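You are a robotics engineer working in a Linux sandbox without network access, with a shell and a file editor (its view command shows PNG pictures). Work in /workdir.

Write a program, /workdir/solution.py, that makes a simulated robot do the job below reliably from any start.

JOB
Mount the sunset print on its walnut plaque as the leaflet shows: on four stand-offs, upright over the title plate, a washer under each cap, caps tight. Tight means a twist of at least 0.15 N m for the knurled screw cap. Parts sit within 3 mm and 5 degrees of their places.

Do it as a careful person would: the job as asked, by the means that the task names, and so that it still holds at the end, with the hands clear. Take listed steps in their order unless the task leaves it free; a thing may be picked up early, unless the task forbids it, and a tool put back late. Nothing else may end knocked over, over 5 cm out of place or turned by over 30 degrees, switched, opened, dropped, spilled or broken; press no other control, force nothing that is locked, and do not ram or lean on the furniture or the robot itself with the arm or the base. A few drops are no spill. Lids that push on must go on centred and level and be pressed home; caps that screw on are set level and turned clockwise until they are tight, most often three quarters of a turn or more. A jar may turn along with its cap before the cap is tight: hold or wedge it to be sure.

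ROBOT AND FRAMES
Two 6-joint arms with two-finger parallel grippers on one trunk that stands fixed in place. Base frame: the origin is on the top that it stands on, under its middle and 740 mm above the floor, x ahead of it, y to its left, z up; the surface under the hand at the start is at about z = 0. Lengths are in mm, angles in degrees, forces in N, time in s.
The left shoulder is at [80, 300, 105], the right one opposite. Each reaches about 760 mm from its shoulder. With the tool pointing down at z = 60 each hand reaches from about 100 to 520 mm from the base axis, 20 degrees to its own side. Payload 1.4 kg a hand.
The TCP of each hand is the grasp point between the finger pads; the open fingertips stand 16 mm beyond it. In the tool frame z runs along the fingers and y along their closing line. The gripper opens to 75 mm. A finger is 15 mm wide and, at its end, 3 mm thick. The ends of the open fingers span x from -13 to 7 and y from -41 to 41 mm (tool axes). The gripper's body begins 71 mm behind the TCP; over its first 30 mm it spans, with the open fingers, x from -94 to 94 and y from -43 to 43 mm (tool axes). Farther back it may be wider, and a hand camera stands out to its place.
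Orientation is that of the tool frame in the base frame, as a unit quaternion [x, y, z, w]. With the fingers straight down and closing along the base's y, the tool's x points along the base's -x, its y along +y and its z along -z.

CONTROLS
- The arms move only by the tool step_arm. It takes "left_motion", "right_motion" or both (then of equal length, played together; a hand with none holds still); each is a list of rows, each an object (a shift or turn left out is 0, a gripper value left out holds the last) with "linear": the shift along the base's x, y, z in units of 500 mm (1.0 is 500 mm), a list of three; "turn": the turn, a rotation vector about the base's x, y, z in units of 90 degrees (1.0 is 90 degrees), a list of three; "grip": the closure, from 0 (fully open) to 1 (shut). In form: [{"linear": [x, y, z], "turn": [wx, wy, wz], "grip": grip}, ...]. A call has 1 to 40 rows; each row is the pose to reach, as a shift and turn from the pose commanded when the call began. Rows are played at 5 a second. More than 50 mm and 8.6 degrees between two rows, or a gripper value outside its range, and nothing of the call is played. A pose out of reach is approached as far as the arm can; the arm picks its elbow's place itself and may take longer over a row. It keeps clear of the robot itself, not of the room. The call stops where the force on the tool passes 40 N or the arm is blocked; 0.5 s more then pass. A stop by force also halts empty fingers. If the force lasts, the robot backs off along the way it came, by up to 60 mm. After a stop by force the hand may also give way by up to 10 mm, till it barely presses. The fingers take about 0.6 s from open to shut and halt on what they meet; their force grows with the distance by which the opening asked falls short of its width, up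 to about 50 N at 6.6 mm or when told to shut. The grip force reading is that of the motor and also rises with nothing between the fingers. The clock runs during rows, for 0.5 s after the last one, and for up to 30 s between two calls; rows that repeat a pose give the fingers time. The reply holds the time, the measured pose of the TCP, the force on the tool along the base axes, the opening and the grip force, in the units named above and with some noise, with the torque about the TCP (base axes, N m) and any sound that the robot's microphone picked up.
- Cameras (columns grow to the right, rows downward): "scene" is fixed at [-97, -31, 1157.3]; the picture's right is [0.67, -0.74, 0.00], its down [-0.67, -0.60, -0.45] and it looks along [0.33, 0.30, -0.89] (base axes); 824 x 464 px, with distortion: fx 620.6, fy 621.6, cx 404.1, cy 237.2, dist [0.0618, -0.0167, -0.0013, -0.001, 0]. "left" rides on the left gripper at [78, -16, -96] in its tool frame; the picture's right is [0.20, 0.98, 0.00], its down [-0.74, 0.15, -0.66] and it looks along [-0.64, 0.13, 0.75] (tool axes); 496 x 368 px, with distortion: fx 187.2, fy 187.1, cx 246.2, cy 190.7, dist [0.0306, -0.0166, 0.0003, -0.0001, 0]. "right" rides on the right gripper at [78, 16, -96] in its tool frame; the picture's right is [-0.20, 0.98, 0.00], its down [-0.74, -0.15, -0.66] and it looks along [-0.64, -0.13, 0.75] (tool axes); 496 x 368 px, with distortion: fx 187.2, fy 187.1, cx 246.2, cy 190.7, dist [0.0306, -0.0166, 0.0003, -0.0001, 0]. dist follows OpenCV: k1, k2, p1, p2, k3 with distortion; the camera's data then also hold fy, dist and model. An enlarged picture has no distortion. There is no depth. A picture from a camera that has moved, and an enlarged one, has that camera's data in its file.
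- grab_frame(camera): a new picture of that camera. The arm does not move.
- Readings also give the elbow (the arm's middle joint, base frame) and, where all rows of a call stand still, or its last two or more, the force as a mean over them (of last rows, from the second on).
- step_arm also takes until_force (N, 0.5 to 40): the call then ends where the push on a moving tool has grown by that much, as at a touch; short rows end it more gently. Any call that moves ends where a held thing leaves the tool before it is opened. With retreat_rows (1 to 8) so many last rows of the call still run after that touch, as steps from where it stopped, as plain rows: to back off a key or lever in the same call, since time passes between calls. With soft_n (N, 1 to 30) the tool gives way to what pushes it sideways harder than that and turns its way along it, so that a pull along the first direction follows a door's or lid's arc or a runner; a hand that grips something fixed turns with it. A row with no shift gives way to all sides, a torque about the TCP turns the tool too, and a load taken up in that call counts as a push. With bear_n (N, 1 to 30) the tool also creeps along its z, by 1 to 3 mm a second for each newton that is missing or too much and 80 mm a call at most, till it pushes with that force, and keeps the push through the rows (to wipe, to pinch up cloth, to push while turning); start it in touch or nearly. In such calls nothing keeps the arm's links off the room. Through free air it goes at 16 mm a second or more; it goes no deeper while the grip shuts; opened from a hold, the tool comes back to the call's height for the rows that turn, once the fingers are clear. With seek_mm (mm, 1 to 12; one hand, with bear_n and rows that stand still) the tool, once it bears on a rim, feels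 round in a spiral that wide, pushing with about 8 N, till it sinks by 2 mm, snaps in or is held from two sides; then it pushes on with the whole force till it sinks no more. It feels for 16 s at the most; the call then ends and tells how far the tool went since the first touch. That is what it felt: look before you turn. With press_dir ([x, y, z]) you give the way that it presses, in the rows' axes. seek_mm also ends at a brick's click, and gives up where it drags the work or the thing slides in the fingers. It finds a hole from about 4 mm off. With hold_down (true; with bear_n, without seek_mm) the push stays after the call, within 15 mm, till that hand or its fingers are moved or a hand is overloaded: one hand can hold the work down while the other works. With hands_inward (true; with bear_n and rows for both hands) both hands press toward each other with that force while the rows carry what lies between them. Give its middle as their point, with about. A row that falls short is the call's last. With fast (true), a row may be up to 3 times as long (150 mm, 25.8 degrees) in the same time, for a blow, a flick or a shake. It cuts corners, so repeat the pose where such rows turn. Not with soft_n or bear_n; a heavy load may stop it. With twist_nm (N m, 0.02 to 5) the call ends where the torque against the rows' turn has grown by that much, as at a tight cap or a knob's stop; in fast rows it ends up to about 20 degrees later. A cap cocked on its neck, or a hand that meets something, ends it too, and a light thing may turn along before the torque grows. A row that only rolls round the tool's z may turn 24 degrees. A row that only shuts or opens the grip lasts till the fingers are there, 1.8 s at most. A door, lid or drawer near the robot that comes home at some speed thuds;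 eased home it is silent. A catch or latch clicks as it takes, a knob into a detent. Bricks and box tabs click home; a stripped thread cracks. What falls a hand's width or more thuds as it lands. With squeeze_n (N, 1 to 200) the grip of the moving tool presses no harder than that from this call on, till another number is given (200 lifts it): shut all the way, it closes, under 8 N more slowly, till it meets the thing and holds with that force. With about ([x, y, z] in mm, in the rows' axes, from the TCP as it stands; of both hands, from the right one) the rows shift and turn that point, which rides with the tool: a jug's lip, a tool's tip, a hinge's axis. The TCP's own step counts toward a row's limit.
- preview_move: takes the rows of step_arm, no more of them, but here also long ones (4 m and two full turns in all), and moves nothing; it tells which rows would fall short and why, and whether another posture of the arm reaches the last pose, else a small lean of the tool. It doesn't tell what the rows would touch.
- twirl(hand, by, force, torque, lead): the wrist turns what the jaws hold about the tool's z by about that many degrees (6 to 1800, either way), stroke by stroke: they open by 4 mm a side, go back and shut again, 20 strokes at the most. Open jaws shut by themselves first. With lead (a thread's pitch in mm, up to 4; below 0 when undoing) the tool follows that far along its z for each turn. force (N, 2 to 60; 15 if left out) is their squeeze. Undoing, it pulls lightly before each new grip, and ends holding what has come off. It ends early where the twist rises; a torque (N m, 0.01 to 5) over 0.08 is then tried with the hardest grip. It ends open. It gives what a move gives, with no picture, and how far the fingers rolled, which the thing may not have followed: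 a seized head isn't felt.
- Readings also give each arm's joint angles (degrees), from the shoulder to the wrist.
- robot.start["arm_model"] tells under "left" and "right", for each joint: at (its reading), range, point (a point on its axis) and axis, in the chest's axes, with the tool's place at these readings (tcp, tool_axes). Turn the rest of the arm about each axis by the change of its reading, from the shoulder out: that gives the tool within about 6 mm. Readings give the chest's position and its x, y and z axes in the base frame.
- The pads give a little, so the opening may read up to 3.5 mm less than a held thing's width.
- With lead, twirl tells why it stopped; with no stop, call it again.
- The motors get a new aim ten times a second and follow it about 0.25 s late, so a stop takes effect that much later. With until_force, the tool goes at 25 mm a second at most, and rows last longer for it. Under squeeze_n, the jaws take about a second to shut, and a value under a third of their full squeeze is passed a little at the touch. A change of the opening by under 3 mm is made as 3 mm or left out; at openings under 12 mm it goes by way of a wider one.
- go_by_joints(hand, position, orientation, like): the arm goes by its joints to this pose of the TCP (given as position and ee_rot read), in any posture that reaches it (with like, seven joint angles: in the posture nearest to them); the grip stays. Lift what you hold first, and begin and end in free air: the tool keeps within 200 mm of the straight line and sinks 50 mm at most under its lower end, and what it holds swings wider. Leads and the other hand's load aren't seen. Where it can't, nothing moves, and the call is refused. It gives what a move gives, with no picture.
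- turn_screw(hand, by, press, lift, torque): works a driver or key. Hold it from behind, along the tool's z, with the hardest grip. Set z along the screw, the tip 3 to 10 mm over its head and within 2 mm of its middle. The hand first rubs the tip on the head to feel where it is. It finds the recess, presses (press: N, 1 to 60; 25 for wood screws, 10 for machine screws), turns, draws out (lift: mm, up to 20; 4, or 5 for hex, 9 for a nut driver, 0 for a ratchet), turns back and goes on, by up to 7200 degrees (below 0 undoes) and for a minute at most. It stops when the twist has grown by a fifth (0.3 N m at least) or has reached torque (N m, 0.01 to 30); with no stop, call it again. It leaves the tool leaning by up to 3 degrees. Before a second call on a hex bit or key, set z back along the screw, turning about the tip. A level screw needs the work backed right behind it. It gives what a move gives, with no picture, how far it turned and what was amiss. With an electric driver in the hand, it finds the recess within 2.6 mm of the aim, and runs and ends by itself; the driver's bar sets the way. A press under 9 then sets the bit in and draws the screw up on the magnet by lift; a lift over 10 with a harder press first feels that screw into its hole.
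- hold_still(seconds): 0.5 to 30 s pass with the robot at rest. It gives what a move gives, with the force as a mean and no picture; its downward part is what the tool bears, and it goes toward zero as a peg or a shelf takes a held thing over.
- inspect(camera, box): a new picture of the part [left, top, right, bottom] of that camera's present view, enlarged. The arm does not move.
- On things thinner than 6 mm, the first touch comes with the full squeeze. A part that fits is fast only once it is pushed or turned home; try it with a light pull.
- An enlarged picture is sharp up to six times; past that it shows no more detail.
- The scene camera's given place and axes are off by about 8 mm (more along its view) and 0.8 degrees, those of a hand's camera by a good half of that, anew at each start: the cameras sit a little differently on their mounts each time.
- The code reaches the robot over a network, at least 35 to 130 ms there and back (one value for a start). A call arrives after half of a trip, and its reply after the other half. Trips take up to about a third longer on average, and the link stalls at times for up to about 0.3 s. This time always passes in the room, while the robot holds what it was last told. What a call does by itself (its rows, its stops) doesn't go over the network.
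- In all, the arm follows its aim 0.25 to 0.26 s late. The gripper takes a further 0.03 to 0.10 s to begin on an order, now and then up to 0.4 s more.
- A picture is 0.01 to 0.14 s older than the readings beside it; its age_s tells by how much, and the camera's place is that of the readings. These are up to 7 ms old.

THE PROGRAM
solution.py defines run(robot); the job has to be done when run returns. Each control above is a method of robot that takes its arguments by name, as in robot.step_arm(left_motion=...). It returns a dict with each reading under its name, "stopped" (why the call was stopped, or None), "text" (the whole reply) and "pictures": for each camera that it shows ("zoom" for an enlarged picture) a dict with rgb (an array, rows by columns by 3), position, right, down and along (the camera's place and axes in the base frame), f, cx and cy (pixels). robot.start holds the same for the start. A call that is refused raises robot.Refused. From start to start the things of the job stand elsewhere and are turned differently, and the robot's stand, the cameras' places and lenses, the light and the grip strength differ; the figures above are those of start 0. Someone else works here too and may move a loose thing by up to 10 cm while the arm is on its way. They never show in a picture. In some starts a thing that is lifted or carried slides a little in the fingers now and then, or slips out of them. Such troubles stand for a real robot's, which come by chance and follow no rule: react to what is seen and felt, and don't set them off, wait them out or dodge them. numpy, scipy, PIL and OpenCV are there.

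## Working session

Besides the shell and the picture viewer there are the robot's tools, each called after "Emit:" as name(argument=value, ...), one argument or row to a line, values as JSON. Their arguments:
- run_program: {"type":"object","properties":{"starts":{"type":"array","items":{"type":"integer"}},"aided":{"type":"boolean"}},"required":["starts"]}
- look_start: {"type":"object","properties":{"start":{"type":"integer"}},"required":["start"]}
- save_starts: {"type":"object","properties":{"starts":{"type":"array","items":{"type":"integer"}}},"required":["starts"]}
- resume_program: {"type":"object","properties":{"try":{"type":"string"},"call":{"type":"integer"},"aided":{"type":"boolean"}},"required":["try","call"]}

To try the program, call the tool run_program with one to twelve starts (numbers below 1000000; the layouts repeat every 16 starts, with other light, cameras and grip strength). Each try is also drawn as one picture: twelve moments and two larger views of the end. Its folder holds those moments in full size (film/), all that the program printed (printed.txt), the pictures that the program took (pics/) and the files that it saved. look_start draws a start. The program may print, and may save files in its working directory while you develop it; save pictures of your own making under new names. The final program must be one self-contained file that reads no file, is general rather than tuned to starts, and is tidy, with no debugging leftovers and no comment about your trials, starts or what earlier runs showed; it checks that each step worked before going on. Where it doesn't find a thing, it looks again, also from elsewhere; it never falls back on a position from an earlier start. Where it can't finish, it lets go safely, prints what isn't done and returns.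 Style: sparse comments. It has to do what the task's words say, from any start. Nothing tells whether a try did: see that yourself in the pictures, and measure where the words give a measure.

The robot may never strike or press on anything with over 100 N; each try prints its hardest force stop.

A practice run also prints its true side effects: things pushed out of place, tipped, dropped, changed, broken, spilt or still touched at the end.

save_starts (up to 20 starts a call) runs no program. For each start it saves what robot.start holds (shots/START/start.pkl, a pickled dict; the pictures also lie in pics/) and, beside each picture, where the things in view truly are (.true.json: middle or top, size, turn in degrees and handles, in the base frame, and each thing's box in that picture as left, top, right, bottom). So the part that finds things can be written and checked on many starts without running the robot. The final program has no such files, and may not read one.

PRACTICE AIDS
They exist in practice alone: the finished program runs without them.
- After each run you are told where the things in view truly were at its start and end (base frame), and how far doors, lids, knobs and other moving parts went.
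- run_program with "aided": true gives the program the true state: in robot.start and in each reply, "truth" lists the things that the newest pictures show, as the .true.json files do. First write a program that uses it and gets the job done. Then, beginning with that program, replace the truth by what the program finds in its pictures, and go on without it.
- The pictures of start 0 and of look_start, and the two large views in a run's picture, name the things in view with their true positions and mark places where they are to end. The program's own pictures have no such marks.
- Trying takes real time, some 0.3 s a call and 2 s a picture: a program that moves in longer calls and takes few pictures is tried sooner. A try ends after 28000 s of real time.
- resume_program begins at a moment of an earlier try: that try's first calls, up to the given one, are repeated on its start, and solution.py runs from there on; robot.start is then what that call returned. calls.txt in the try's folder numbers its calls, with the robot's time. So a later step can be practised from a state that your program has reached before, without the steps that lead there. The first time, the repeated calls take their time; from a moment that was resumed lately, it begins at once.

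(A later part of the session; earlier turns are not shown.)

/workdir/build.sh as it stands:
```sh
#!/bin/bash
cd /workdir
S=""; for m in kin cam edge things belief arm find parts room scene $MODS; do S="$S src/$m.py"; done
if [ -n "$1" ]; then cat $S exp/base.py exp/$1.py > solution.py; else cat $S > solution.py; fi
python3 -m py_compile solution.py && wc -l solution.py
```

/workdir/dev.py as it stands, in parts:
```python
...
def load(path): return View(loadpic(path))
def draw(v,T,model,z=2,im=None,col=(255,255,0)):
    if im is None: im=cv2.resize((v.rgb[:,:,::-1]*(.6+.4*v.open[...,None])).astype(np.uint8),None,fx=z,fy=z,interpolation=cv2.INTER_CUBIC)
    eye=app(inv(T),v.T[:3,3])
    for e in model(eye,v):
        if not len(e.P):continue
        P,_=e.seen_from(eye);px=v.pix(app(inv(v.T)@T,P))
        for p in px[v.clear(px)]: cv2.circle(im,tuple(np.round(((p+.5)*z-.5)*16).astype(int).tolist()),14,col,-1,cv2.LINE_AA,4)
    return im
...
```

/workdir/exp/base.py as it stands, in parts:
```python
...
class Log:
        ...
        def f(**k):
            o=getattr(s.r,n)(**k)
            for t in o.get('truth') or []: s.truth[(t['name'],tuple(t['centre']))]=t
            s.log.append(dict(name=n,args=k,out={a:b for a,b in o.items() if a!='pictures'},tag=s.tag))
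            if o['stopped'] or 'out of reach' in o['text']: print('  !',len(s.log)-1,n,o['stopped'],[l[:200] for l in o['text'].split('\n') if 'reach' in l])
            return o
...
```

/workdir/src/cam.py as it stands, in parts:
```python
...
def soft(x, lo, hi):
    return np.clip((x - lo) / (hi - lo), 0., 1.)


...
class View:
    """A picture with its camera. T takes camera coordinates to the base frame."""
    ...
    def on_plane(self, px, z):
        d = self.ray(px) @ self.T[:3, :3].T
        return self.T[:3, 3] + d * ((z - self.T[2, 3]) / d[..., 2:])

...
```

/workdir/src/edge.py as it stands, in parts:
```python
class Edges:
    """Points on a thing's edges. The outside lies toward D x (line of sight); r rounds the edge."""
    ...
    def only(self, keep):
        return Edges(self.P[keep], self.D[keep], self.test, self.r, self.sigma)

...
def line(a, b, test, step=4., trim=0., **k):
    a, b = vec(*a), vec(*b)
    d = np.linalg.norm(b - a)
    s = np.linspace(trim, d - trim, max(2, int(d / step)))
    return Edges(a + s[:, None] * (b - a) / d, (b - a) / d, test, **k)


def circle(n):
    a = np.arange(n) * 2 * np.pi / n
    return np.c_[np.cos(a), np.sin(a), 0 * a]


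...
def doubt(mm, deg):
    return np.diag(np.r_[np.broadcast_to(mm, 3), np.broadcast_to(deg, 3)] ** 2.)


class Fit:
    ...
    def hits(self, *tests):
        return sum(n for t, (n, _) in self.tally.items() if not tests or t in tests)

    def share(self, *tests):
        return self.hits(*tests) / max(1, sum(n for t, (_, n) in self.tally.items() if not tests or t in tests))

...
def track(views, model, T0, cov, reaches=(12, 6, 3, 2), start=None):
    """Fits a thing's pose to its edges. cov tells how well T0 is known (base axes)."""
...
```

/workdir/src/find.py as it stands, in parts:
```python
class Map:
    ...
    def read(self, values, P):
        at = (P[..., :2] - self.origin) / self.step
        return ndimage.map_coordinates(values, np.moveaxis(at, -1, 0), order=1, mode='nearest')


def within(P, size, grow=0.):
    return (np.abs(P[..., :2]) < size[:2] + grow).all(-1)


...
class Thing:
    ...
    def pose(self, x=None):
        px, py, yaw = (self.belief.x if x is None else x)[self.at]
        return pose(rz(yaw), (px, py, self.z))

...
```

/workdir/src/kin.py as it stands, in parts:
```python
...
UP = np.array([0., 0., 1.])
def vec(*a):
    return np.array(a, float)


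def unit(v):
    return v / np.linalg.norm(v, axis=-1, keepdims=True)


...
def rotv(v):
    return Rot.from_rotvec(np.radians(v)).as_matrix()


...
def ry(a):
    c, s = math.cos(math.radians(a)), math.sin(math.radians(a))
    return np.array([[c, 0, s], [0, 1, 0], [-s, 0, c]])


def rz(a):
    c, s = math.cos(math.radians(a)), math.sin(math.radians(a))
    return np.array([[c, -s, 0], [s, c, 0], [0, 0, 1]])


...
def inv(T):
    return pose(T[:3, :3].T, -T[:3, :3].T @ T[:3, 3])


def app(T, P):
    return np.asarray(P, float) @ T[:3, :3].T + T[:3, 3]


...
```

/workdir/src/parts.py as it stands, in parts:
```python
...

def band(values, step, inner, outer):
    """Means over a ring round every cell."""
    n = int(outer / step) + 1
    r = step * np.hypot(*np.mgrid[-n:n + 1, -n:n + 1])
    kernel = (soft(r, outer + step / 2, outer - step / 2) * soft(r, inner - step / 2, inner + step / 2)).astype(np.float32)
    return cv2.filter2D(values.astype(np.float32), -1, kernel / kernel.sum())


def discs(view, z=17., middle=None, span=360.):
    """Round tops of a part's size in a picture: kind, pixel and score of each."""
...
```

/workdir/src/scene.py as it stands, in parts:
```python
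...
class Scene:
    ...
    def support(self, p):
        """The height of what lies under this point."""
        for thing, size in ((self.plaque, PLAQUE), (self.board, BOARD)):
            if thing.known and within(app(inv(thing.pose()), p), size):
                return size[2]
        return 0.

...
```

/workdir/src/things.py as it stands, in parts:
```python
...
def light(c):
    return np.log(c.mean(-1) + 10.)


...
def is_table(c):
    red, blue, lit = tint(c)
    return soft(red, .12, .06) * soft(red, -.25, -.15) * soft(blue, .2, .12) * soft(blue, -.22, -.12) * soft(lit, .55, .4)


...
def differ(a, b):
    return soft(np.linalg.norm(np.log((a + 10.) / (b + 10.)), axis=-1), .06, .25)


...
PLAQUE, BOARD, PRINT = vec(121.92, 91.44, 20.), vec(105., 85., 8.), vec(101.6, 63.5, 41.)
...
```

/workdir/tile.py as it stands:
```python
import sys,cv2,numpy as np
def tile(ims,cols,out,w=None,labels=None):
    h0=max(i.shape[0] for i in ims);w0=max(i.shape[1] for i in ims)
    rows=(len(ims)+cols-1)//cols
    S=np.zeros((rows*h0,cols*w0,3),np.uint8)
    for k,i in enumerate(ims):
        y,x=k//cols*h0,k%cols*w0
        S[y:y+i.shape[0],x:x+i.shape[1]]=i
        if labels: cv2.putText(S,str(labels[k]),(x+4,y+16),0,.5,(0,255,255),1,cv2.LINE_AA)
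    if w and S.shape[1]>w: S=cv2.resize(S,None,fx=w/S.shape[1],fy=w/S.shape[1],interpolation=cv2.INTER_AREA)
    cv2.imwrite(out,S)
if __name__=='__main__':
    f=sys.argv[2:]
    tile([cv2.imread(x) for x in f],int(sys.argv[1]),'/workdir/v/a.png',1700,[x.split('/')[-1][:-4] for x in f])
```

Emit:
run_program(
  starts=[4,8,9,10,11,12,13,14,15],
  aided=true,
)

```text
start 4: the program ran to its end; ended at 87 s after 48 calls; force stops 0; side effects: none; picture: runs/012_start4/film.png
truly, at the start (base frame, mm): walnut plaque middle [222.0, 14.0, 25.0], turned -100.0 degrees; sunset metal print middle [252.0, 292.0, 41.0], turned -63.0 degrees; stand-off barrel middle [454.0, -143.0, 10.0], turned -46.0 degrees; nylon washer middle [265.0, -212.0, 19.0], turned -180.0 degrees; nylon washer middle [265.0, -264.0, 19.0], turned -180.0 degrees; stand-off barrel middle [448.0, -327.0, 10.0], turned -127.0 degrees; nylon washer middle [265.0, -316.0, 19.0], turned -180.0 degrees; stand-off barrel middle [122.0, -417.0, 10.0], turned -115.0 degrees; nylon washer middle [265.0, -368.0, 19.0], turned -180.0 degrees; knurled screw cap middle [424.0, -80.0, 6.0], turned -139.0 degrees; knurled screw cap middle [340.0, -403.0, 10.0], turned -135.0 degrees; knurled screw cap middle [486.0, -102.0, 6.0], turned 89.0 degrees; knurled screw cap middle [544.0, -375.0, 6.0], turned -48.0 degrees; hardware board middle [323.0, -290.0, 10.0], turned -90.0 degrees; print rest middle [252.0, 292.0, 20.0], turned -66.0 degrees; leaflet middle [621.0, -24.0, 133.0], turned -87.0 degrees
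truly, at the end (base frame, mm): walnut plaque middle [222.0, 14.0, 25.0], turned -100.0 degrees; sunset metal print middle [252.0, 292.0, 41.0], turned -63.0 degrees; stand-off barrel middle [454.0, -143.0, 10.0], turned -46.0 degrees; nylon washer middle [265.0, -212.0, 19.0], turned -180.0 degrees; stand-off barrel middle [198.0, -181.0, 10.0], turned 153.0 degrees; nylon washer middle [265.0, -264.0, 19.0], turned -180.0 degrees; stand-off barrel middle [448.0, -327.0, 10.0], turned -127.0 degrees; nylon washer middle [265.0, -316.0, 19.0], turned -180.0 degrees; stand-off barrel middle [122.0, -417.0, 10.0], turned -115.0 degrees; nylon washer middle [265.0, -368.0, 19.0], turned -180.0 degrees; knurled screw cap middle [424.0, -80.0, 6.0], turned -139.0 degrees; knurled screw cap middle [340.0, -403.0, 10.0], turned -135.0 degrees; knurled screw cap middle [486.0, -102.0, 6.0], turned 89.0 degrees; knurled screw cap middle [544.0, -375.0, 6.0], turned -48.0 degrees; print rest middle [252.0, 292.0, 20.0], turned -66.0 degrees; hardware board middle [323.0, -290.0, 10.0], turned -90.0 degrees
wall 576 [np.True_, np.True_, np.True_] [('c', 1.5), ('c', 0.1), ('c', 2.1), ('b', 1.2), ('w', 1.8), ('w', 2.2), ('b', 1.2), ('b', 2.0), ('c', 1.8), ('b', 0.8), ('c', 0.7), ('w', 1.3), ('w', 1.8), ('c', 0.1), ('c', 0.2), ('c', 0.1)]
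[-5.93 -1.05 -3.52 -0.13 -0.62 -0.03 -1.66 -0.21  0.9  -1.25  2.24  2.59  0.08  0.01  0.01]
[-0.39  2.92 -0.04  0.6   0.38 -0.03  0.07 -1.72  0.61  0.64  0.84  5.09 -0.04  0.29  0.06]

start 8: the program ran to its end; ended at 110 s after 60 calls; force stops 0; side effects: none; picture: runs/012_start8/film.png
truly, at the start (base frame, mm): walnut plaque middle [282.0, 424.0, 25.0], turned -93.0 degrees; sunset metal print middle [286.0, 710.0, 41.0], turned -102.0 degrees; stand-off barrel middle [495.0, 168.0, 10.0], turned -119.0 degrees; nylon washer middle [265.0, 188.0, 19.0], turned -180.0 degrees; stand-off barrel middle [448.0, 316.0, 10.0], turned -61.0 degrees; nylon washer middle [265.0, 136.0, 19.0], turned -180.0 degrees; stand-off barrel middle [263.0, 265.0, 10.0], turned -138.0 degrees; nylon washer middle [265.0, 84.0, 19.0], turned -180.0 degrees; stand-off barrel middle [440.0, 29.0, 10.0], turned 76.0 degrees; nylon washer middle [265.0, 32.0, 19.0], turned -180.0 degrees; knurled screw cap middle [426.0, -41.0, 6.0], turned 144.0 degrees; knurled screw cap middle [453.0, 465.0, 6.0], turned -9.0 degrees; knurled screw cap middle [513.0, 104.0, 6.0], turned -41.0 degrees; knurled screw cap middle [121.0, 26.0, 6.0], turned -57.0 degrees; window frame middle [463.0, -210.0, 14.0], turned -92.0 degrees; transfer card middle [291.0, -205.0, 14.0], turned -87.0 degrees
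truly, at the end (base frame, mm): walnut plaque middle [282.0, 424.0, 25.0], turned -93.0 degrees; sunset metal print middle [286.0, 710.0, 41.0], turned -102.0 degrees; stand-off barrel middle [495.0, 168.0, 10.0], turned -119.0 degrees; nylon washer middle [265.0, 188.0, 19.0], turned -180.0 degrees; stand-off barrel middle [448.0, 316.0, 10.0], turned -61.0 degrees; nylon washer middle [265.0, 136.0, 19.0], turned -180.0 degrees; stand-off barrel middle [263.0, 265.0, 10.0], turned -138.0 degrees; nylon washer middle [265.0, 84.0, 19.0], turned -180.0 degrees; stand-off barrel middle [440.0, 29.0, 10.0], turned 76.0 degrees; nylon washer middle [265.0, 32.0, 19.0], turned -180.0 degrees; knurled screw cap middle [426.0, -41.0, 6.0], turned 144.0 degrees; knurled screw cap middle [453.0, 465.0, 6.0], turned -9.0 degrees; knurled screw cap middle [513.0, 104.0, 6.0], turned -41.0 degrees; knurled screw cap middle [121.0, 26.0, 6.0], turned -57.0 degrees; register board middle [298.0, -480.0, 15.0], turned -90.0 degrees; transfer card middle [291.0, -205.0, 14.0], turned -87.0 degrees
wall 968 [np.True_, np.True_, np.True_] [('c', 1.1), ('b', 3.4), ('b', 1.6), ('c', 1.2), ('c', 0.3), ('c', 0.2), ('w', 2.0), ('b', 2.5), ('b', 1.1), ('c', 1.4), ('c', 0.2), ('c', 0.2), ('w', 2.0), ('w', 1.8), ('c', 0.2), ('c', 2.1), ('c', 0.2), ('w', 0.5), ('c', 0.2)]
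[17.01  3.48 -2.9  -0.38  0.18  0.1   4.1   0.24 -2.15 -0.99 -0.87 -3.7  -0.1  -0.24 -0.12]
[ 1.94 -0.48 -5.45  0.34 -0.36  0.05  0.23 -0.57 -0.85 -2.21 -8.38  1.17  0.24  0.08  0.03]

start 9: the program ran to its end; ended at 89 s after 55 calls; force stops 0; side effects: none; picture: runs/012_start9/film.png
truly, at the start (base frame, mm): walnut plaque middle [271.0, 398.0, 25.0], turned 110.0 degrees; sunset metal print middle [281.0, 694.0, 41.0], turned -81.0 degrees; stand-off barrel middle [516.0, 125.0, 10.0], turned -94.0 degrees; nylon washer middle [265.0, 188.0, 19.0], turned 180.0 degrees; stand-off barrel middle [132.0, 94.0, 10.0], turned 178.0 degrees; nylon washer middle [265.0, 136.0, 19.0], turned 180.0 degrees; stand-off barrel middle [459.0, 312.0, 10.0], turned -41.0 degrees; nylon washer middle [265.0, 84.0, 19.0], turned 180.0 degrees; stand-off barrel middle [202.0, 209.0, 10.0], turned -14.0 degrees; nylon washer middle [265.0, 32.0, 19.0], turned 180.0 degrees; knurled screw cap middle [469.0, 219.0, 6.0], turned 57.0 degrees; knurled screw cap middle [460.0, 102.0, 6.0], turned -69.0 degrees; knurled screw cap middle [160.0, -16.0, 6.0], turned -146.0 degrees; knurled screw cap middle [317.0, -2.0, 11.0], turned 95.0 degrees; window frame middle [463.0, -210.0, 14.0], turned -92.0 degrees; transfer card middle [291.0, -205.0, 14.0], turned -87.0 degrees
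truly, at the end (base frame, mm): walnut plaque middle [271.0, 398.0, 25.0], turned 110.0 degrees; sunset metal print middle [281.0, 694.0, 41.0], turned -81.0 degrees; stand-off barrel middle [516.0, 125.0, 10.0], turned -94.0 degrees; nylon washer middle [265.0, 188.0, 19.0], turned 180.0 degrees; stand-off barrel middle [132.0, 94.0, 10.0], turned 178.0 degrees; nylon washer middle [265.0, 136.0, 19.0], turned 180.0 degrees; stand-off barrel middle [459.0, 312.0, 10.0], turned -41.0 degrees; nylon washer middle [265.0, 84.0, 19.0], turned 180.0 degrees; stand-off barrel middle [202.0, 209.0, 10.0], turned -14.0 degrees; nylon washer middle [265.0, 32.0, 19.0], turned 180.0 degrees; knurled screw cap middle [469.0, 219.0, 6.0], turned 57.0 degrees; knurled screw cap middle [460.0, 102.0, 6.0], turned -69.0 degrees; knurled screw cap middle [160.0, -16.0, 6.0], turned -146.0 degrees; knurled screw cap middle [317.0, -2.0, 11.0], turned 95.0 degrees; register board middle [298.0, -480.0, 15.0], turned -90.0 degrees; transfer card middle [291.0, -205.0, 14.0], turned -87.0 degrees
wall 960 [np.True_, np.True_, np.True_] [('b', 0.8), ('b', 2.2), ('b', 0.8), ('c', 0.2), ('c', 0.2), ('c', 0.1), ('w', 2.1), ('c', 1.3), ('c', 1.2), ('b', 1.1), ('w', 1.7), ('w', 1.9), ('c', 1.4), ('w', 1.1), ('c', 0.9), ('c', 0.1)]
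[13.82  5.82 -4.66  0.14 -0.52  0.72  2.77 -2.66  1.51 -1.64  2.14  4.57  0.04 -0.45  0.07]
[10.82 -3.67 -1.51 -0.42 -0.04  0.15  2.31  1.31  2.77  6.16 -1.53 -3.11 -0.01  0.01  0.1 ]

start 10: the program ran to its end; ended at 86 s after 47 calls; force stops 2, the hardest at 61 N; side effects: none; picture: runs/012_start10/film.png
truly, at the start (base frame, mm): walnut plaque middle [316.0, 379.0, 25.0], turned -89.0 degrees; sunset metal print middle [418.0, 680.0, 41.0], turned -68.0 degrees; stand-off barrel middle [136.0, 249.0, 10.0], turned -135.0 degrees; nylon washer middle [328.0, 185.0, 19.0], turned 163.0 degrees; nylon washer middle [313.0, 135.0, 19.0], turned 163.0 degrees; stand-off barrel middle [396.0, 156.0, 18.0], turned 47.0 degrees; nylon washer middle [298.0, 86.0, 19.0], turned 163.0 degrees; stand-off barrel middle [450.0, 20.0, 10.0], turned -114.0 degrees; nylon washer middle [283.0, 36.0, 19.0], turned 163.0 degrees; knurled screw cap middle [496.0, 321.0, 6.0], turned -138.0 degrees; knurled screw cap middle [120.0, 111.0, 6.0], turned 72.0 degrees; knurled screw cap middle [208.0, 93.0, 6.0], turned -108.0 degrees; knurled screw cap middle [459.0, 256.0, 6.0], turned 59.0 degrees; window frame middle [463.0, -210.0, 14.0], turned -92.0 degrees; transfer card middle [291.0, -205.0, 14.0], turned -87.0 degrees; hardware board middle [361.0, 94.0, 10.0], turned -107.0 degrees
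truly, at the end (base frame, mm): walnut plaque middle [316.0, 379.0, 25.0], turned -89.0 degrees; sunset metal print middle [418.0, 680.0, 41.0], turned -68.0 degrees; stand-off barrel middle [136.0, 249.0, 10.0], turned -135.0 degrees; nylon washer middle [328.0, 185.0, 19.0], turned 163.0 degrees; stand-off barrel middle [152.0, 407.0, 10.0], turned 135.0 degrees; nylon washer middle [313.0, 135.0, 19.0], turned 163.0 degrees; stand-off barrel middle [396.0, 156.0, 18.0], turned 47.0 degrees; nylon washer middle [298.0, 86.0, 19.0], turned 163.0 degrees; stand-off barrel middle [450.0, 20.0, 10.0], turned -114.0 degrees; nylon washer middle [283.0, 36.0, 19.0], turned 163.0 degrees; knurled screw cap middle [496.0, 321.0, 6.0], turned -138.0 degrees; knurled screw cap middle [120.0, 111.0, 6.0], turned 72.0 degrees; knurled screw cap middle [208.0, 93.0, 6.0], turned -108.0 degrees; knurled screw cap middle [459.0, 256.0, 6.0], turned 59.0 degrees; register board middle [298.0, -480.0, 15.0], turned -90.0 degrees; transfer card middle [291.0, -205.0, 14.0], turned -87.0 degrees
wall 976 [np.True_, np.True_, np.True_] [('b', 1.5), ('b', 1.6), ('c', 2.0), ('c', 0.8), ('c', 0.2), ('c', 0.2), ('c', 0.1), ('w', 1.7), ('c', 1.1), ('b', 1.3), ('c', 2.1), ('c', 1.1), ('c', 0.2), ('w', 1.8), ('w', 1.6), ('w', 1.3)]
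[ 5.09  2.64  0.03 -0.15 -0.35  0.36  0.9   0.92 -3.74 -3.93 -0.51 -2.35 -0.33  0.1  -0.09]
[ 9.52 -2.02 -4.59  0.35 -0.35  0.17  2.06 -1.23  2.27 -3.35 -2.49  1.46  0.14  0.08  0.04]
  ! 29 step_arm None ["left hand out of reach, approached as far as the arm can: row 12 (row 12: the arm would meet the robot's body; short by 3.0 mm and 0.0 degrees)"]
setback the arm was stopped on its way [135.8  246.59   9.5 ] 0.5121976505335201
  ! 34 step_arm stopped in row 14 (left hand): the force on the tool passed its limit at 61 N (the readings are from after the stop); the commanded pose is now the measured one []
setback the arm was stopped on its way [674.4  205.24   6.  ] -115.12323054666851
  ! 37 step_arm stopped in row 7 (left hand): the force on the tool passed its limit at 44 N (the readings are from after the stop); the commanded pose is now the measured one []
setback the arm was stopped on its way [675.2  271.55   6.  ] -118.10147973192257

start 11: the program ran to its end; ended at 94 s after 50 calls; force stops 0; side effects: none; picture: runs/012_start11/film.png
truly, at the start (base frame, mm): walnut plaque middle [285.0, 409.0, 25.0], turned 88.0 degrees; sunset metal print middle [353.0, 668.0, 41.0], turned -109.0 degrees; stand-off barrel middle [413.0, 516.0, 10.0], turned -30.0 degrees; nylon washer middle [256.0, 203.0, 19.0], turned -178.0 degrees; stand-off barrel middle [366.0, 119.0, 18.0], turned -99.0 degrees; nylon washer middle [257.0, 151.0, 19.0], turned -178.0 degrees; stand-off barrel middle [543.0, 75.0, 10.0], turned -11.0 degrees; nylon washer middle [259.0, 99.0, 19.0], turned -178.0 degrees; stand-off barrel middle [494.0, 45.0, 10.0], turned -138.0 degrees; nylon washer middle [261.0, 47.0, 19.0], turned -178.0 degrees; knurled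 screw cap middle [329.0, 24.0, 14.0], turned -52.0 degrees; knurled screw cap middle [448.0, 42.0, 6.0], turned 63.0 degrees; knurled screw cap middle [407.0, 194.0, 10.0], turned 106.0 degrees; knurled screw cap middle [122.0, 217.0, 6.0], turned 140.0 degrees; window frame middle [463.0, -210.0, 14.0], turned -92.0 degrees; transfer card middle [291.0, -205.0, 14.0], turned -87.0 degrees
truly, at the end (base frame, mm): walnut plaque middle [285.0, 409.0, 25.0], turned 88.0 degrees; sunset metal print middle [353.0, 668.0, 41.0], turned -109.0 degrees; stand-off barrel middle [413.0, 516.0, 10.0], turned -30.0 degrees; nylon washer middle [256.0, 203.0, 19.0], turned -178.0 degrees; stand-off barrel middle [366.0, 119.0, 18.0], turned -99.0 degrees; nylon washer middle [257.0, 151.0, 19.0], turned -178.0 degrees; stand-off barrel middle [543.0, 75.0, 10.0], turned -11.0 degrees; nylon washer middle [259.0, 99.0, 19.0], turned -178.0 degrees; stand-off barrel middle [494.0, 45.0, 10.0], turned -138.0 degrees; nylon washer middle [261.0, 47.0, 19.0], turned -178.0 degrees; knurled screw cap middle [329.0, 24.0, 14.0], turned -52.0 degrees; knurled screw cap middle [448.0, 42.0, 6.0], turned 63.0 degrees; knurled screw cap middle [407.0, 194.0, 10.0], turned 106.0 degrees; knurled screw cap middle [122.0, 217.0, 6.0], turned 140.0 degrees; register board middle [298.0, -480.0, 15.0], turned -90.0 degrees; transfer card middle [291.0, -205.0, 14.0], turned -87.0 degrees
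wall 976 [np.True_, np.True_, np.True_] [('c', 1.1), ('b', 1.5), ('c', 0.3), ('w', 2.1), ('c', 1.3), ('c', 2.5), ('b', 2.1), ('b', 1.2), ('c', 0.2), ('w', 1.7), ('w', 1.6), ('c', 1.5), ('b', 1.4), ('c', 0.2), ('c', 0.1), ('w', 0.6)]
[16.85  2.35  0.11  0.13  0.46  0.56  3.65 -0.3  -2.88  5.19  2.43  1.86 -0.26 -0.28 -0.19]
[ 0.72 -4.35 -2.01 -0.32 -0.26 -0.   -0.07  1.68  1.43 -4.61  0.09  0.58  0.02 -0.12  0.03]

start 12: the program ran to its end; ended at 99 s after 49 calls; force stops 0; side effects: none; picture: runs/012_start12/film.png
truly, at the start (base frame, mm): walnut plaque middle [277.0, 417.0, 25.0], turned -90.0 degrees; sunset metal print middle [227.0, 706.0, 41.0], turned -60.0 degrees; stand-off barrel middle [413.0, 264.0, 10.0], turned -103.0 degrees; nylon washer middle [244.0, 182.0, 19.0], turned -174.0 degrees; stand-off barrel middle [322.0, 70.0, 18.0], turned -1.0 degrees; nylon washer middle [250.0, 131.0, 19.0], turned -174.0 degrees; stand-off barrel middle [165.0, 186.0, 10.0], turned 107.0 degrees; nylon washer middle [255.0, 79.0, 19.0], turned -174.0 degrees; stand-off barrel middle [432.0, 362.0, 10.0], turned 135.0 degrees; nylon washer middle [261.0, 27.0, 19.0], turned -174.0 degrees; knurled screw cap middle [519.0, 53.0, 6.0], turned 151.0 degrees; knurled screw cap middle [333.0, 114.0, 14.0], turned -85.0 degrees; knurled screw cap middle [457.0, 171.0, 6.0], turned 58.0 degrees; knurled screw cap middle [371.0, 23.0, 14.0], turned -108.0 degrees; window frame middle [463.0, -210.0, 14.0], turned -92.0 degrees; transfer card middle [291.0, -205.0, 14.0], turned -87.0 degrees
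truly, at the end (base frame, mm): walnut plaque middle [277.0, 417.0, 25.0], turned -90.0 degrees; sunset metal print middle [227.0, 706.0, 41.0], turned -60.0 degrees; stand-off barrel middle [413.0, 264.0, 10.0], turned -103.0 degrees; nylon washer middle [244.0, 182.0, 19.0], turned -174.0 degrees; stand-off barrel middle [322.0, 70.0, 18.0], turned -1.0 degrees; nylon washer middle [250.0, 131.0, 19.0], turned -174.0 degrees; stand-off barrel middle [165.0, 186.0, 10.0], turned 107.0 degrees; nylon washer middle [255.0, 79.0, 19.0], turned -174.0 degrees; stand-off barrel middle [432.0, 362.0, 10.0], turned 135.0 degrees; nylon washer middle [261.0, 27.0, 19.0], turned -174.0 degrees; knurled screw cap middle [468.0, -32.0, 6.0], turned 155.0 degrees; knurled screw cap middle [333.0, 114.0, 14.0], turned -85.0 degrees; knurled screw cap middle [457.0, 171.0, 6.0], turned 58.0 degrees; knurled screw cap middle [371.0, 23.0, 14.0], turned -108.0 degrees; register board middle [298.0, -480.0, 15.0], turned -90.0 degrees; transfer card middle [291.0, -205.0, 14.0], turned -87.0 degrees
wall 960 [np.True_, np.True_, np.True_] [('b', 1.3), ('b', 0.9), ('c', 0.2), ('c', 0.2), ('w', 1.8), ('b', 1.2), ('c', 1.3), ('c', 1.6), ('w', 1.8), ('b', 1.6), ('c', 1.5), ('c', 1.4), ('w', 1.2), ('c', 0.2), ('w', 0.5)]
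[11.21 -2.59 -2.89 -0.02 -0.3   0.33  2.49  0.55  2.5  -4.12 -3.04  3.5   0.19 -0.16  0.14]
[-1.51  1.44 -5.55  0.18 -0.54 -0.01 -0.63 -1.61  1.33  1.68 -4.19 -4.38  0.23  0.08  0.06]
  ! 48 step_arm stopped in row 31 (right hand): the arm was blocked (arm near the robot's body); the commanded pose is now the measured one []
setback the arm was stopped on its way [  97.56 -211.52    6.  ] 3.7485574872903125

start 13: the program ran to its end; ended at 79 s after 48 calls; force stops 0; side effects: none; picture: runs/012_start13/film.png
truly, at the start (base frame, mm): walnut plaque middle [319.0, 104.0, 25.0], turned -87.0 degrees; sunset metal print middle [340.0, 356.0, 41.0], turned -97.0 degrees; stand-off barrel middle [493.0, 18.0, 10.0], turned -90.0 degrees; nylon washer middle [265.0, -112.0, 19.0], turned -180.0 degrees; stand-off barrel middle [452.0, 90.0, 10.0], turned -118.0 degrees; nylon washer middle [265.0, -164.0, 19.0], turned -180.0 degrees; stand-off barrel middle [455.0, -68.0, 10.0], turned 161.0 degrees; nylon washer middle [265.0, -216.0, 19.0], turned -180.0 degrees; stand-off barrel middle [80.0, -120.0, 10.0], turned -173.0 degrees; nylon washer middle [265.0, -268.0, 19.0], turned -180.0 degrees; knurled screw cap middle [366.0, -203.0, 14.0], turned 12.0 degrees; knurled screw cap middle [156.0, 130.0, 6.0], turned 43.0 degrees; knurled screw cap middle [460.0, -135.0, 6.0], turned -139.0 degrees; knurled screw cap middle [323.0, -326.0, 6.0], turned 83.0 degrees; hardware board middle [323.0, -190.0, 10.0], turned -90.0 degrees; window frame middle [463.0, -510.0, 14.0], turned -92.0 degrees
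truly, at the end (base frame, mm): walnut plaque middle [319.0, 104.0, 25.0], turned -87.0 degrees; sunset metal print middle [340.0, 356.0, 41.0], turned -97.0 degrees; stand-off barrel middle [493.0, 18.0, 10.0], turned -90.0 degrees; nylon washer middle [265.0, -112.0, 19.0], turned -180.0 degrees; stand-off barrel middle [452.0, 90.0, 10.0], turned -118.0 degrees; nylon washer middle [265.0, -164.0, 19.0], turned -180.0 degrees; stand-off barrel middle [455.0, -68.0, 10.0], turned 161.0 degrees; nylon washer middle [265.0, -216.0, 19.0], turned -180.0 degrees; stand-off barrel middle [80.0, -120.0, 10.0], turned -173.0 degrees; nylon washer middle [265.0, -268.0, 19.0], turned -180.0 degrees; knurled screw cap middle [366.0, -203.0, 14.0], turned 12.0 degrees; knurled screw cap middle [156.0, 130.0, 6.0], turned 43.0 degrees; knurled screw cap middle [460.0, -135.0, 6.0], turned -139.0 degrees; knurled screw cap middle [323.0, -326.0, 6.0], turned 83.0 degrees; print rest middle [340.0, 356.0, 20.0], turned -100.0 degrees; transfer card middle [291.0, -505.0, 14.0], turned -87.0 degrees
wall 672 [np.True_, np.True_, np.True_] [('c', 1.3), ('b', 1.3), ('b', 1.6), ('b', 1.4), ('c', 0.1), ('c', 1.3), ('c', 1.2), ('w', 2.0), ('w', 1.7), ('w', 2.1), ('w', 1.6), ('c', 2.9), ('b', 1.0), ('c', 0.1)]
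[-18.56   4.17   0.76  -0.13   0.12   0.06  -4.7   -1.27  -0.06   2.72   4.17   0.23   0.46   0.08  -0.05]
[-11.39   1.94   0.11  -0.     0.03  -0.25  -2.57  -0.83   1.29   4.34   0.45  -1.51  -0.09   0.17   0.06]

start 14: the program ran to its end; ended at 79 s after 46 calls; force stops 1, the hardest at 50 N; side effects: none; picture: runs/012_start14/film.png
truly, at the start (base frame, mm): walnut plaque middle [303.0, 537.0, 25.0], turned -172.0 degrees; sunset metal print middle [280.0, 812.0, 41.0], turned -73.0 degrees; stand-off barrel middle [410.0, 381.0, 10.0], turned 150.0 degrees; nylon washer middle [206.0, 336.0, 19.0], turned 179.0 degrees; stand-off barrel middle [248.0, 233.0, 18.0], turned 158.0 degrees; nylon washer middle [205.0, 284.0, 19.0], turned 179.0 degrees; stand-off barrel middle [413.0, 251.0, 10.0], turned 117.0 degrees; nylon washer middle [204.0, 232.0, 19.0], turned 179.0 degrees; stand-off barrel middle [72.0, 103.0, 10.0], turned -164.0 degrees; nylon washer middle [203.0, 180.0, 19.0], turned 179.0 degrees; knurled screw cap middle [413.0, 169.0, 6.0], turned -74.0 degrees; knurled screw cap middle [305.0, 93.0, 6.0], turned 105.0 degrees; knurled screw cap middle [343.0, 387.0, 6.0], turned 87.0 degrees; knurled screw cap middle [136.0, 253.0, 6.0], turned -92.0 degrees; hardware board middle [262.0, 257.0, 10.0], turned -91.0 degrees; leaflet middle [587.0, -330.0, 133.0], turned -90.0 degrees
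truly, at the end (base frame, mm): walnut plaque middle [303.0, 537.0, 25.0], turned -172.0 degrees; sunset metal print middle [280.0, 812.0, 41.0], turned -73.0 degrees; stand-off barrel middle [410.0, 381.0, 10.0], turned 150.0 degrees; nylon washer middle [206.0, 336.0, 19.0], turned 179.0 degrees; stand-off barrel middle [248.0, 233.0, 18.0], turned 158.0 degrees; nylon washer middle [205.0, 284.0, 19.0], turned 179.0 degrees; stand-off barrel middle [413.0, 251.0, 10.0], turned 117.0 degrees; nylon washer middle [204.0, 232.0, 19.0], turned 179.0 degrees; stand-off barrel middle [72.0, 103.0, 10.0], turned -164.0 degrees; nylon washer middle [203.0, 180.0, 19.0], turned 179.0 degrees; knurled screw cap middle [413.0, 169.0, 6.0], turned -74.0 degrees; knurled screw cap middle [305.0, 93.0, 6.0], turned 105.0 degrees; knurled screw cap middle [343.0, 387.0, 6.0], turned 87.0 degrees; knurled screw cap middle [136.0, 253.0, 6.0], turned -92.0 degrees; register board middle [248.0, -330.0, 15.0], turned -90.0 degrees; hardware board middle [262.0, 257.0, 10.0], turned -91.0 degrees
wall 1000 [np.True_, np.True_, np.True_] [('c', 1.7), ('b', 2.6), ('c', 1.7), ('b', 0.9), ('c', 0.2), ('c', 0.2), ('w', 1.7), ('w', 1.9), ('w', 1.8), ('w', 1.8), ('b', 0.7), ('c', 1.3), ('b', 1.2), ('c', 1.7), ('c', 0.3)]
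[18.49 -8.02 -1.9   2.92  0.28  0.32  3.26 -0.95  0.48  2.61  2.72 -2.31  0.34 -0.66 -0.08]
[-18.65   5.27  -7.2   -0.9   -0.75  -0.07  -3.56  -1.72  -2.72  -1.4   -1.5    9.17   0.29   0.15  -0.18]
  ! 29 step_arm None ["left hand out of reach, approached as far as the arm can: row 10 (row 10: the arm would meet the robot's body; short by 10.0 mm and 8.0 degrees)"]
setback the arm was stopped on its way [133.96 254.08   6.  ] -4.323920184029453
  ! 36 step_arm stopped in row 11 (left hand): the force on the tool passed its limit at 50 N (the readings are from after the stop); the commanded pose is now the measured one []
setback the arm was stopped on its way [593.13 389.26   6.  ] -89.68598178415037

start 15: the program ran to its end; ended at 76 s after 43 calls; force stops 1, the hardest at 40 N; side effects: none; picture: runs/012_start15/film.png
truly, at the start (base frame, mm): walnut plaque middle [293.0, 110.0, 25.0], turned -80.0 degrees; sunset metal print middle [245.0, 374.0, 41.0], turned -83.0 degrees; stand-off barrel middle [157.0, -189.0, 10.0], turned 10.0 degrees; nylon washer middle [270.0, -109.0, 19.0], turned -180.0 degrees; stand-off barrel middle [402.0, -257.0, 18.0], turned 71.0 degrees; nylon washer middle [270.0, -161.0, 19.0], turned -180.0 degrees; stand-off barrel middle [450.0, -72.0, 10.0], turned -29.0 degrees; nylon washer middle [270.0, -213.0, 19.0], turned -180.0 degrees; stand-off barrel middle [442.0, -26.0, 10.0], turned -40.0 degrees; nylon washer middle [270.0, -265.0, 19.0], turned -180.0 degrees; knurled screw cap middle [459.0, -132.0, 6.0], turned -14.0 degrees; knurled screw cap middle [474.0, -234.0, 6.0], turned -124.0 degrees; knurled screw cap middle [246.0, -354.0, 6.0], turned -64.0 degrees; knurled screw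 cap middle [199.0, -192.0, 6.0], turned 104.0 degrees; hardware board middle [328.0, -187.0, 10.0], turned -90.0 degrees; window frame middle [463.0, -510.0, 14.0], turned -92.0 degrees
truly, at the end (base frame, mm): walnut plaque middle [293.0, 110.0, 25.0], turned -80.0 degrees; sunset metal print middle [245.0, 374.0, 41.0], turned -83.0 degrees; stand-off barrel middle [157.0, -189.0, 10.0], turned 10.0 degrees; nylon washer middle [270.0, -109.0, 19.0], turned -180.0 degrees; stand-off barrel middle [402.0, -257.0, 18.0], turned 71.0 degrees; nylon washer middle [270.0, -161.0, 19.0], turned -180.0 degrees; stand-off barrel middle [450.0, -72.0, 10.0], turned -29.0 degrees; nylon washer middle [270.0, -213.0, 19.0], turned -180.0 degrees; stand-off barrel middle [442.0, -26.0, 10.0], turned -40.0 degrees; nylon washer middle [270.0, -265.0, 19.0], turned -180.0 degrees; knurled screw cap middle [459.0, -132.0, 6.0], turned -14.0 degrees; knurled screw cap middle [474.0, -234.0, 6.0], turned -124.0 degrees; knurled screw cap middle [246.0, -354.0, 6.0], turned -64.0 degrees; knurled screw cap middle [199.0, -192.0, 6.0], turned 104.0 degrees; print rest middle [245.0, 374.0, 20.0], turned -86.0 degrees; transfer card middle [291.0, -505.0, 14.0], turned -87.0 degrees
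wall 680 [np.True_, np.True_, np.True_] [('c', 0.2), ('b', 1.0), ('b', 1.9), ('b', 1.9), ('c', 1.3), ('c', 1.1), ('w', 2.0), ('w', 1.5), ('w', 1.9), ('w', 2.2), ('b', 1.3), ('c', 2.2), ('c', 2.7)]
[ 7.62  1.11  0.92 -0.84  0.97  0.22  1.9   2.64 -4.33 -5.59 -3.69  0.35 -0.03 -0.27 -0.09]
[10.65 -2.59  2.33 -0.23  0.64  0.16  2.21  0.84  1.15  3.46 -2.11 -1.49  0.   -0.18  0.11]
  ! 23 step_arm stopped in row 15 (left hand): the force on the tool passed its limit at 40 N (the readings are from after the stop); the commanded pose is now the measured one []
setback the arm was stopped on its way [630.32  20.19   6.  ] -95.22824044392424
```

```bash
cd /workdir; python3 - <<'E'
import pickle,glob
for d in sorted(glob.glob('runs/012_*')):
    k,t=pickle.load(open(d+'/keep.pkl','rb'))
    print(d,[(x['name'].split()[-1],x['tilt'],x['centre']) for x in t if x['size'][0]<25 and x['tilt']>1])
E
```

```text
runs/012_start10 [('barrel', 90, [450.0, 20.0, 10.0])]
runs/012_start11 [('cap', 29, [407.0, 194.0, 10.0])]
runs/012_start12 []
runs/012_start13 []
runs/012_start14 []
runs/012_start15 []
runs/012_start4 [('cap', 28, [340.0, -403.0, 10.0])]
runs/012_start8 []
runs/012_start9 [('cap', 30, [317.0, -2.0, 11.0])]
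```

```bash
cd /workdir
cat >> dev.py <<'E'
def unstash(k):
    v=View.__new__(View);v.__dict__.update(k['view']);v.img=(v.rgb*v.gain).astype(np.float32);return v
E
cat > t.py <<'E'
exec(open('dev.py').read())
ims=[];lab=[];E=[]
for d in ['runs/011_start1']+sorted(glob.glob('runs/012_*')):
    K,T=pickle.load(open(d+'/keep.pkl','rb'))
    for k in K:
        E.append(k['terr'])
        if d[-2:] in('t1','10','11','t9'):
            v=unstash(k);ims.append(cv2.resize(v.rgb[:,64:432,::-1],(184,184),interpolation=cv2.INTER_AREA));lab.append(d[-2:]+k['kind'][0])
E=np.array(E);print(len(E),E.mean(0),E.std(0),np.percentile(np.linalg.norm(E[:,:3],axis=1),[50,90]))
tile(ims,9,'v/a.png',1700,lab)
E
python3 t.py
```

```text
120 [-8.92 -3.41  0.01 -0.51  1.92 -0.16] [20.32 10.08  8.48  1.68  4.27  1.43] [ 3.78 49.37]
```

View /workdir/v/a.png

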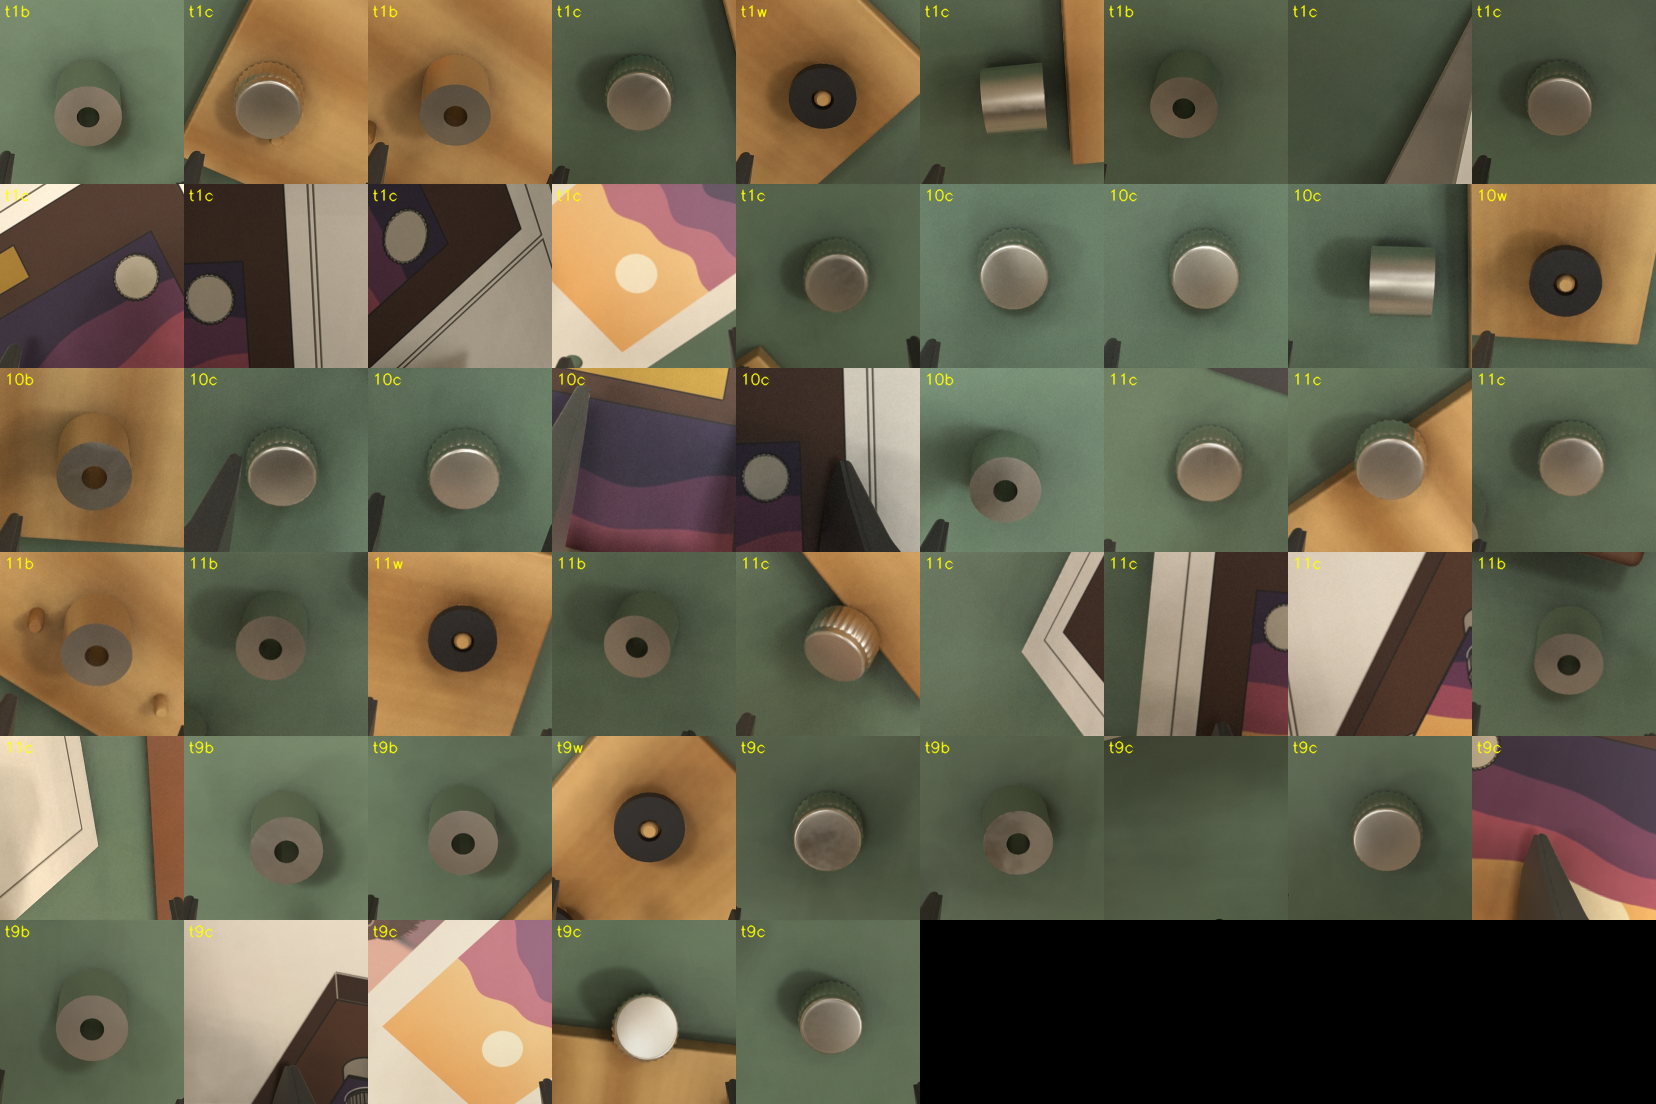

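```bash
cd /workdir; python3 - <<'E'
s=open('src/parts.py').read()
i=s.index('def band')
s='''

def face_edge(a, b):
    return soft(np.linalg.norm(np.log((a + 10.) / (b + 10.)), axis=-1), .08, .25) * soft(is_table(a), .9, .5)


def hole_edge(a, b):
    return differ(a, b) * soft(light(b) - light(a), .05, .3)


def flank_edge(a, b):
    return soft(np.linalg.norm(np.log((a + 10.) / (b + 10.)), axis=-1), .03, .14)


def black_edge(a, b):
    return soft(light(b) - light(a), .04, .25) * soft(a.max(-1), 125, 100)


class Kind:
    """A round part. Its frame has z along the axis and the origin in its middle."""

    def __init__(self, name, radius, height, hole, dome=0.):
        self.name, self.radius, self.height, self.hole, self.dome = name, radius, height, hole, dome

    def model(self, eye, view):
        out, half, way = [], self.height / 2, math.copysign(1., eye[2])
        rim, dark = circle(48), self is WASHER
        toward = rim @ eye - self.radius > 0
        for end in (1, -1):
            cut = self.dome * (end > 0)
            shown = end * eye[2] > half
            e = Edges((self.radius - cut) * rim + (0, 0, end * (half - cut)), end * np.cross(UP, rim) * (1 if shown else -1),
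                      black_edge if dark else face_edge if abs(eye[2]) < 60 or shown else flank_edge, cut, .5)
            if not shown:
                e.D = -e.D * np.sign((np.cross(e.D, eye - e.P) @ UP) * -end)[:, None]
            out.append(e if shown and not dark else e.only(~toward if shown else toward))
            if shown and self.hole and not cut:
                out.append(Edges(self.hole * circle(20) + (0, 0, end * half), end * np.cross(UP, circle(20)),
                                 flank_edge if dark else hole_edge, 0., .5))
        if np.hypot(*eye[:2]) > 2 * self.radius and not dark:
            low, high = vec(0, 0, 1.5 - half), vec(0, 0, half - 1.5 - self.dome)
            out += [line(a, b, flank_edge, 1.5, r=self.radius, sigma=.5) for a, b in ((low, high), (high, low))]
        return out

    def hull(self, grow=0.):
        return np.concatenate([(self.radius + grow) * circle(12) + (0, 0, s * (self.height / 2 + grow)) for s in (-1, 1)])

    def level(self, axis):
        """How high the middle lies over its support."""
        return abs(axis[2]) * self.height / 2 + self.radius * math.sqrt(max(0., 1 - axis[2] ** 2))


BARREL, WASHER, CAP = Kind('barrel', 10.5, 19., 3.5), Kind('washer', 10.5, 3., 3.25), Kind('cap', 10.8, 12., 3., 1.5)


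def along(axis, p):
    """A pose at p with its z along this axis."""
    turn = np.cross(UP, axis)
    angle = math.degrees(math.atan2(np.linalg.norm(turn), axis[2]))
    return pose(rotv(angle * unit(turn + (1e-9, 0, 0))), p)


def examine(view, px, ground, kinds):
    """Tries the ways in which a part could lie at this pixel. Gives the best fit, with its kind."""
    def attempt(kind, tilt, bearing, mm, deg):
        axis = rz(bearing) @ ry(tilt) @ UP
        z = ground + kind.level(axis)
        face = axis * math.copysign(kind.height / 2, axis[2]) * (tilt != 90)
        T = along(axis, view.on_plane(px, z + face[2]) - face)
        zoom = view.f[0] / np.linalg.norm(T[:3, 3] - view.T[:3, 3])
        fit = track([view], kind.model, T, doubt((4., 4., mm), deg), (3.5 * zoom, 1.6 * zoom, 4, 2.5))
        fit.kind, fit.worth = kind, fit.share() * soft(fit.hits(), 10, 40) - .03 * (tilt > 0)
        return fit

    fits = [attempt(kind, 0, 0, 1., 1.5) for kind in kinds]
    if max(f.worth for f in fits) < .85:
        for kind in kinds:
            fits += [attempt(kind, 25, bearing, 1.5, 8.) for bearing in range(0, 360, 60)]
            if kind is not WASHER:
                fits += [attempt(kind, 90, b, 1., (1.5, 1.5, 15.)) for b in range(0, 360 if kind is CAP else 180, 23)]
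            if kind is CAP:
                fits.append(attempt(kind, 180, 0, 1., 1.5))
    return sorted(fits, key=lambda f: -f.worth)


'''+s[i:]
s=s.replace("        out, half, way = [], self.height / 2, math.copysign(1., eye[2])\n","        out, half = [], self.height / 2\n")
open('src/parts.py','w').write(s)
E
cat > t.py <<'E'
exec(open('dev.py').read())
ims=[];lab=[];rows=[]
for d in ['runs/011_start1']+sorted(glob.glob('runs/012_*')):
    K,T=pickle.load(open(d+'/keep.pkl','rb'))
    for k in K:
        v=unstash(k);t=min(T,key=lambda t:np.linalg.norm(k['middle'][:2]-t['centre'][:2])+99*(t['size'][0]>25));real=np.linalg.norm(k['middle'][:2]-t['centre'][:2])<15
        if not real and k['middle'][0]>560: continue
        t0=time.time();W=k['kind']=='washer'
        ds=[x for x in discs(v,17.,k['middle'],40.) if (x[0] is WASHER)==W]
        if not ds: print(d[-2:],real,'none');continue
        x=max(ds,key=lambda x:x[2]);p=v.on_plane(x[1],17.)
        g=17. if W else 8.*within(app(inv(k['board']),p),BOARD)
        fs=examine(v,x[1],g,[WASHER] if W else [BARREL,CAP]);f=fs[0];tilt=math.degrees(math.acos(np.clip(f.T[2,2],-1,1)))
        ok=real and f.kind.name in t['name'] and abs(tilt-t['tilt'])<6
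        rows.append((f.kind.name,real,ok,f.worth,*(f.T[:3,3]-t['centre']),time.time()-t0))
        if not ok or f.worth<.7 or t['tilt']>1 or len(rows)<4:
            ims.append(draw(v,f.T,f.kind.model,1)[54:314,118:378]);lab.append(f"{d[-2:]} {t['name'][-3:] if real else '-'}{t['tilt']} {f.kind.name[0]}{tilt:.0f} {f.worth:.2f} {x[2]:.1f}")
for n in('barrel','cap','washer'):
    a=np.array([r[3:] for r in rows if r[0]==n and r[2]]);print(n,len(a),np.percentile(a[:,0],[0,20,50]),a[:,1:].mean(0),a[:,1:].std(0))
print(len(ims));tile(ims[:28],7,'v/a.png',1820,lab)
E
python3 t.py
```

```text
11 False none
t4 False none
t8 False none
t8 False none
barrel 39 [0.65 0.86 0.9 ] [0.45 0.68 0.52 0.14] [2.65 2.91 1.2  0.22]
cap 13 [0.72 0.75 0.77] [ 1.68  1.28 -1.44  0.79] [4.63 3.25 2.46 0.12]
washer 10 [0.87 0.88 0.91] [0.48 0.42 0.63 0.04] [3.14 1.58 1.58 0.03]
39
```

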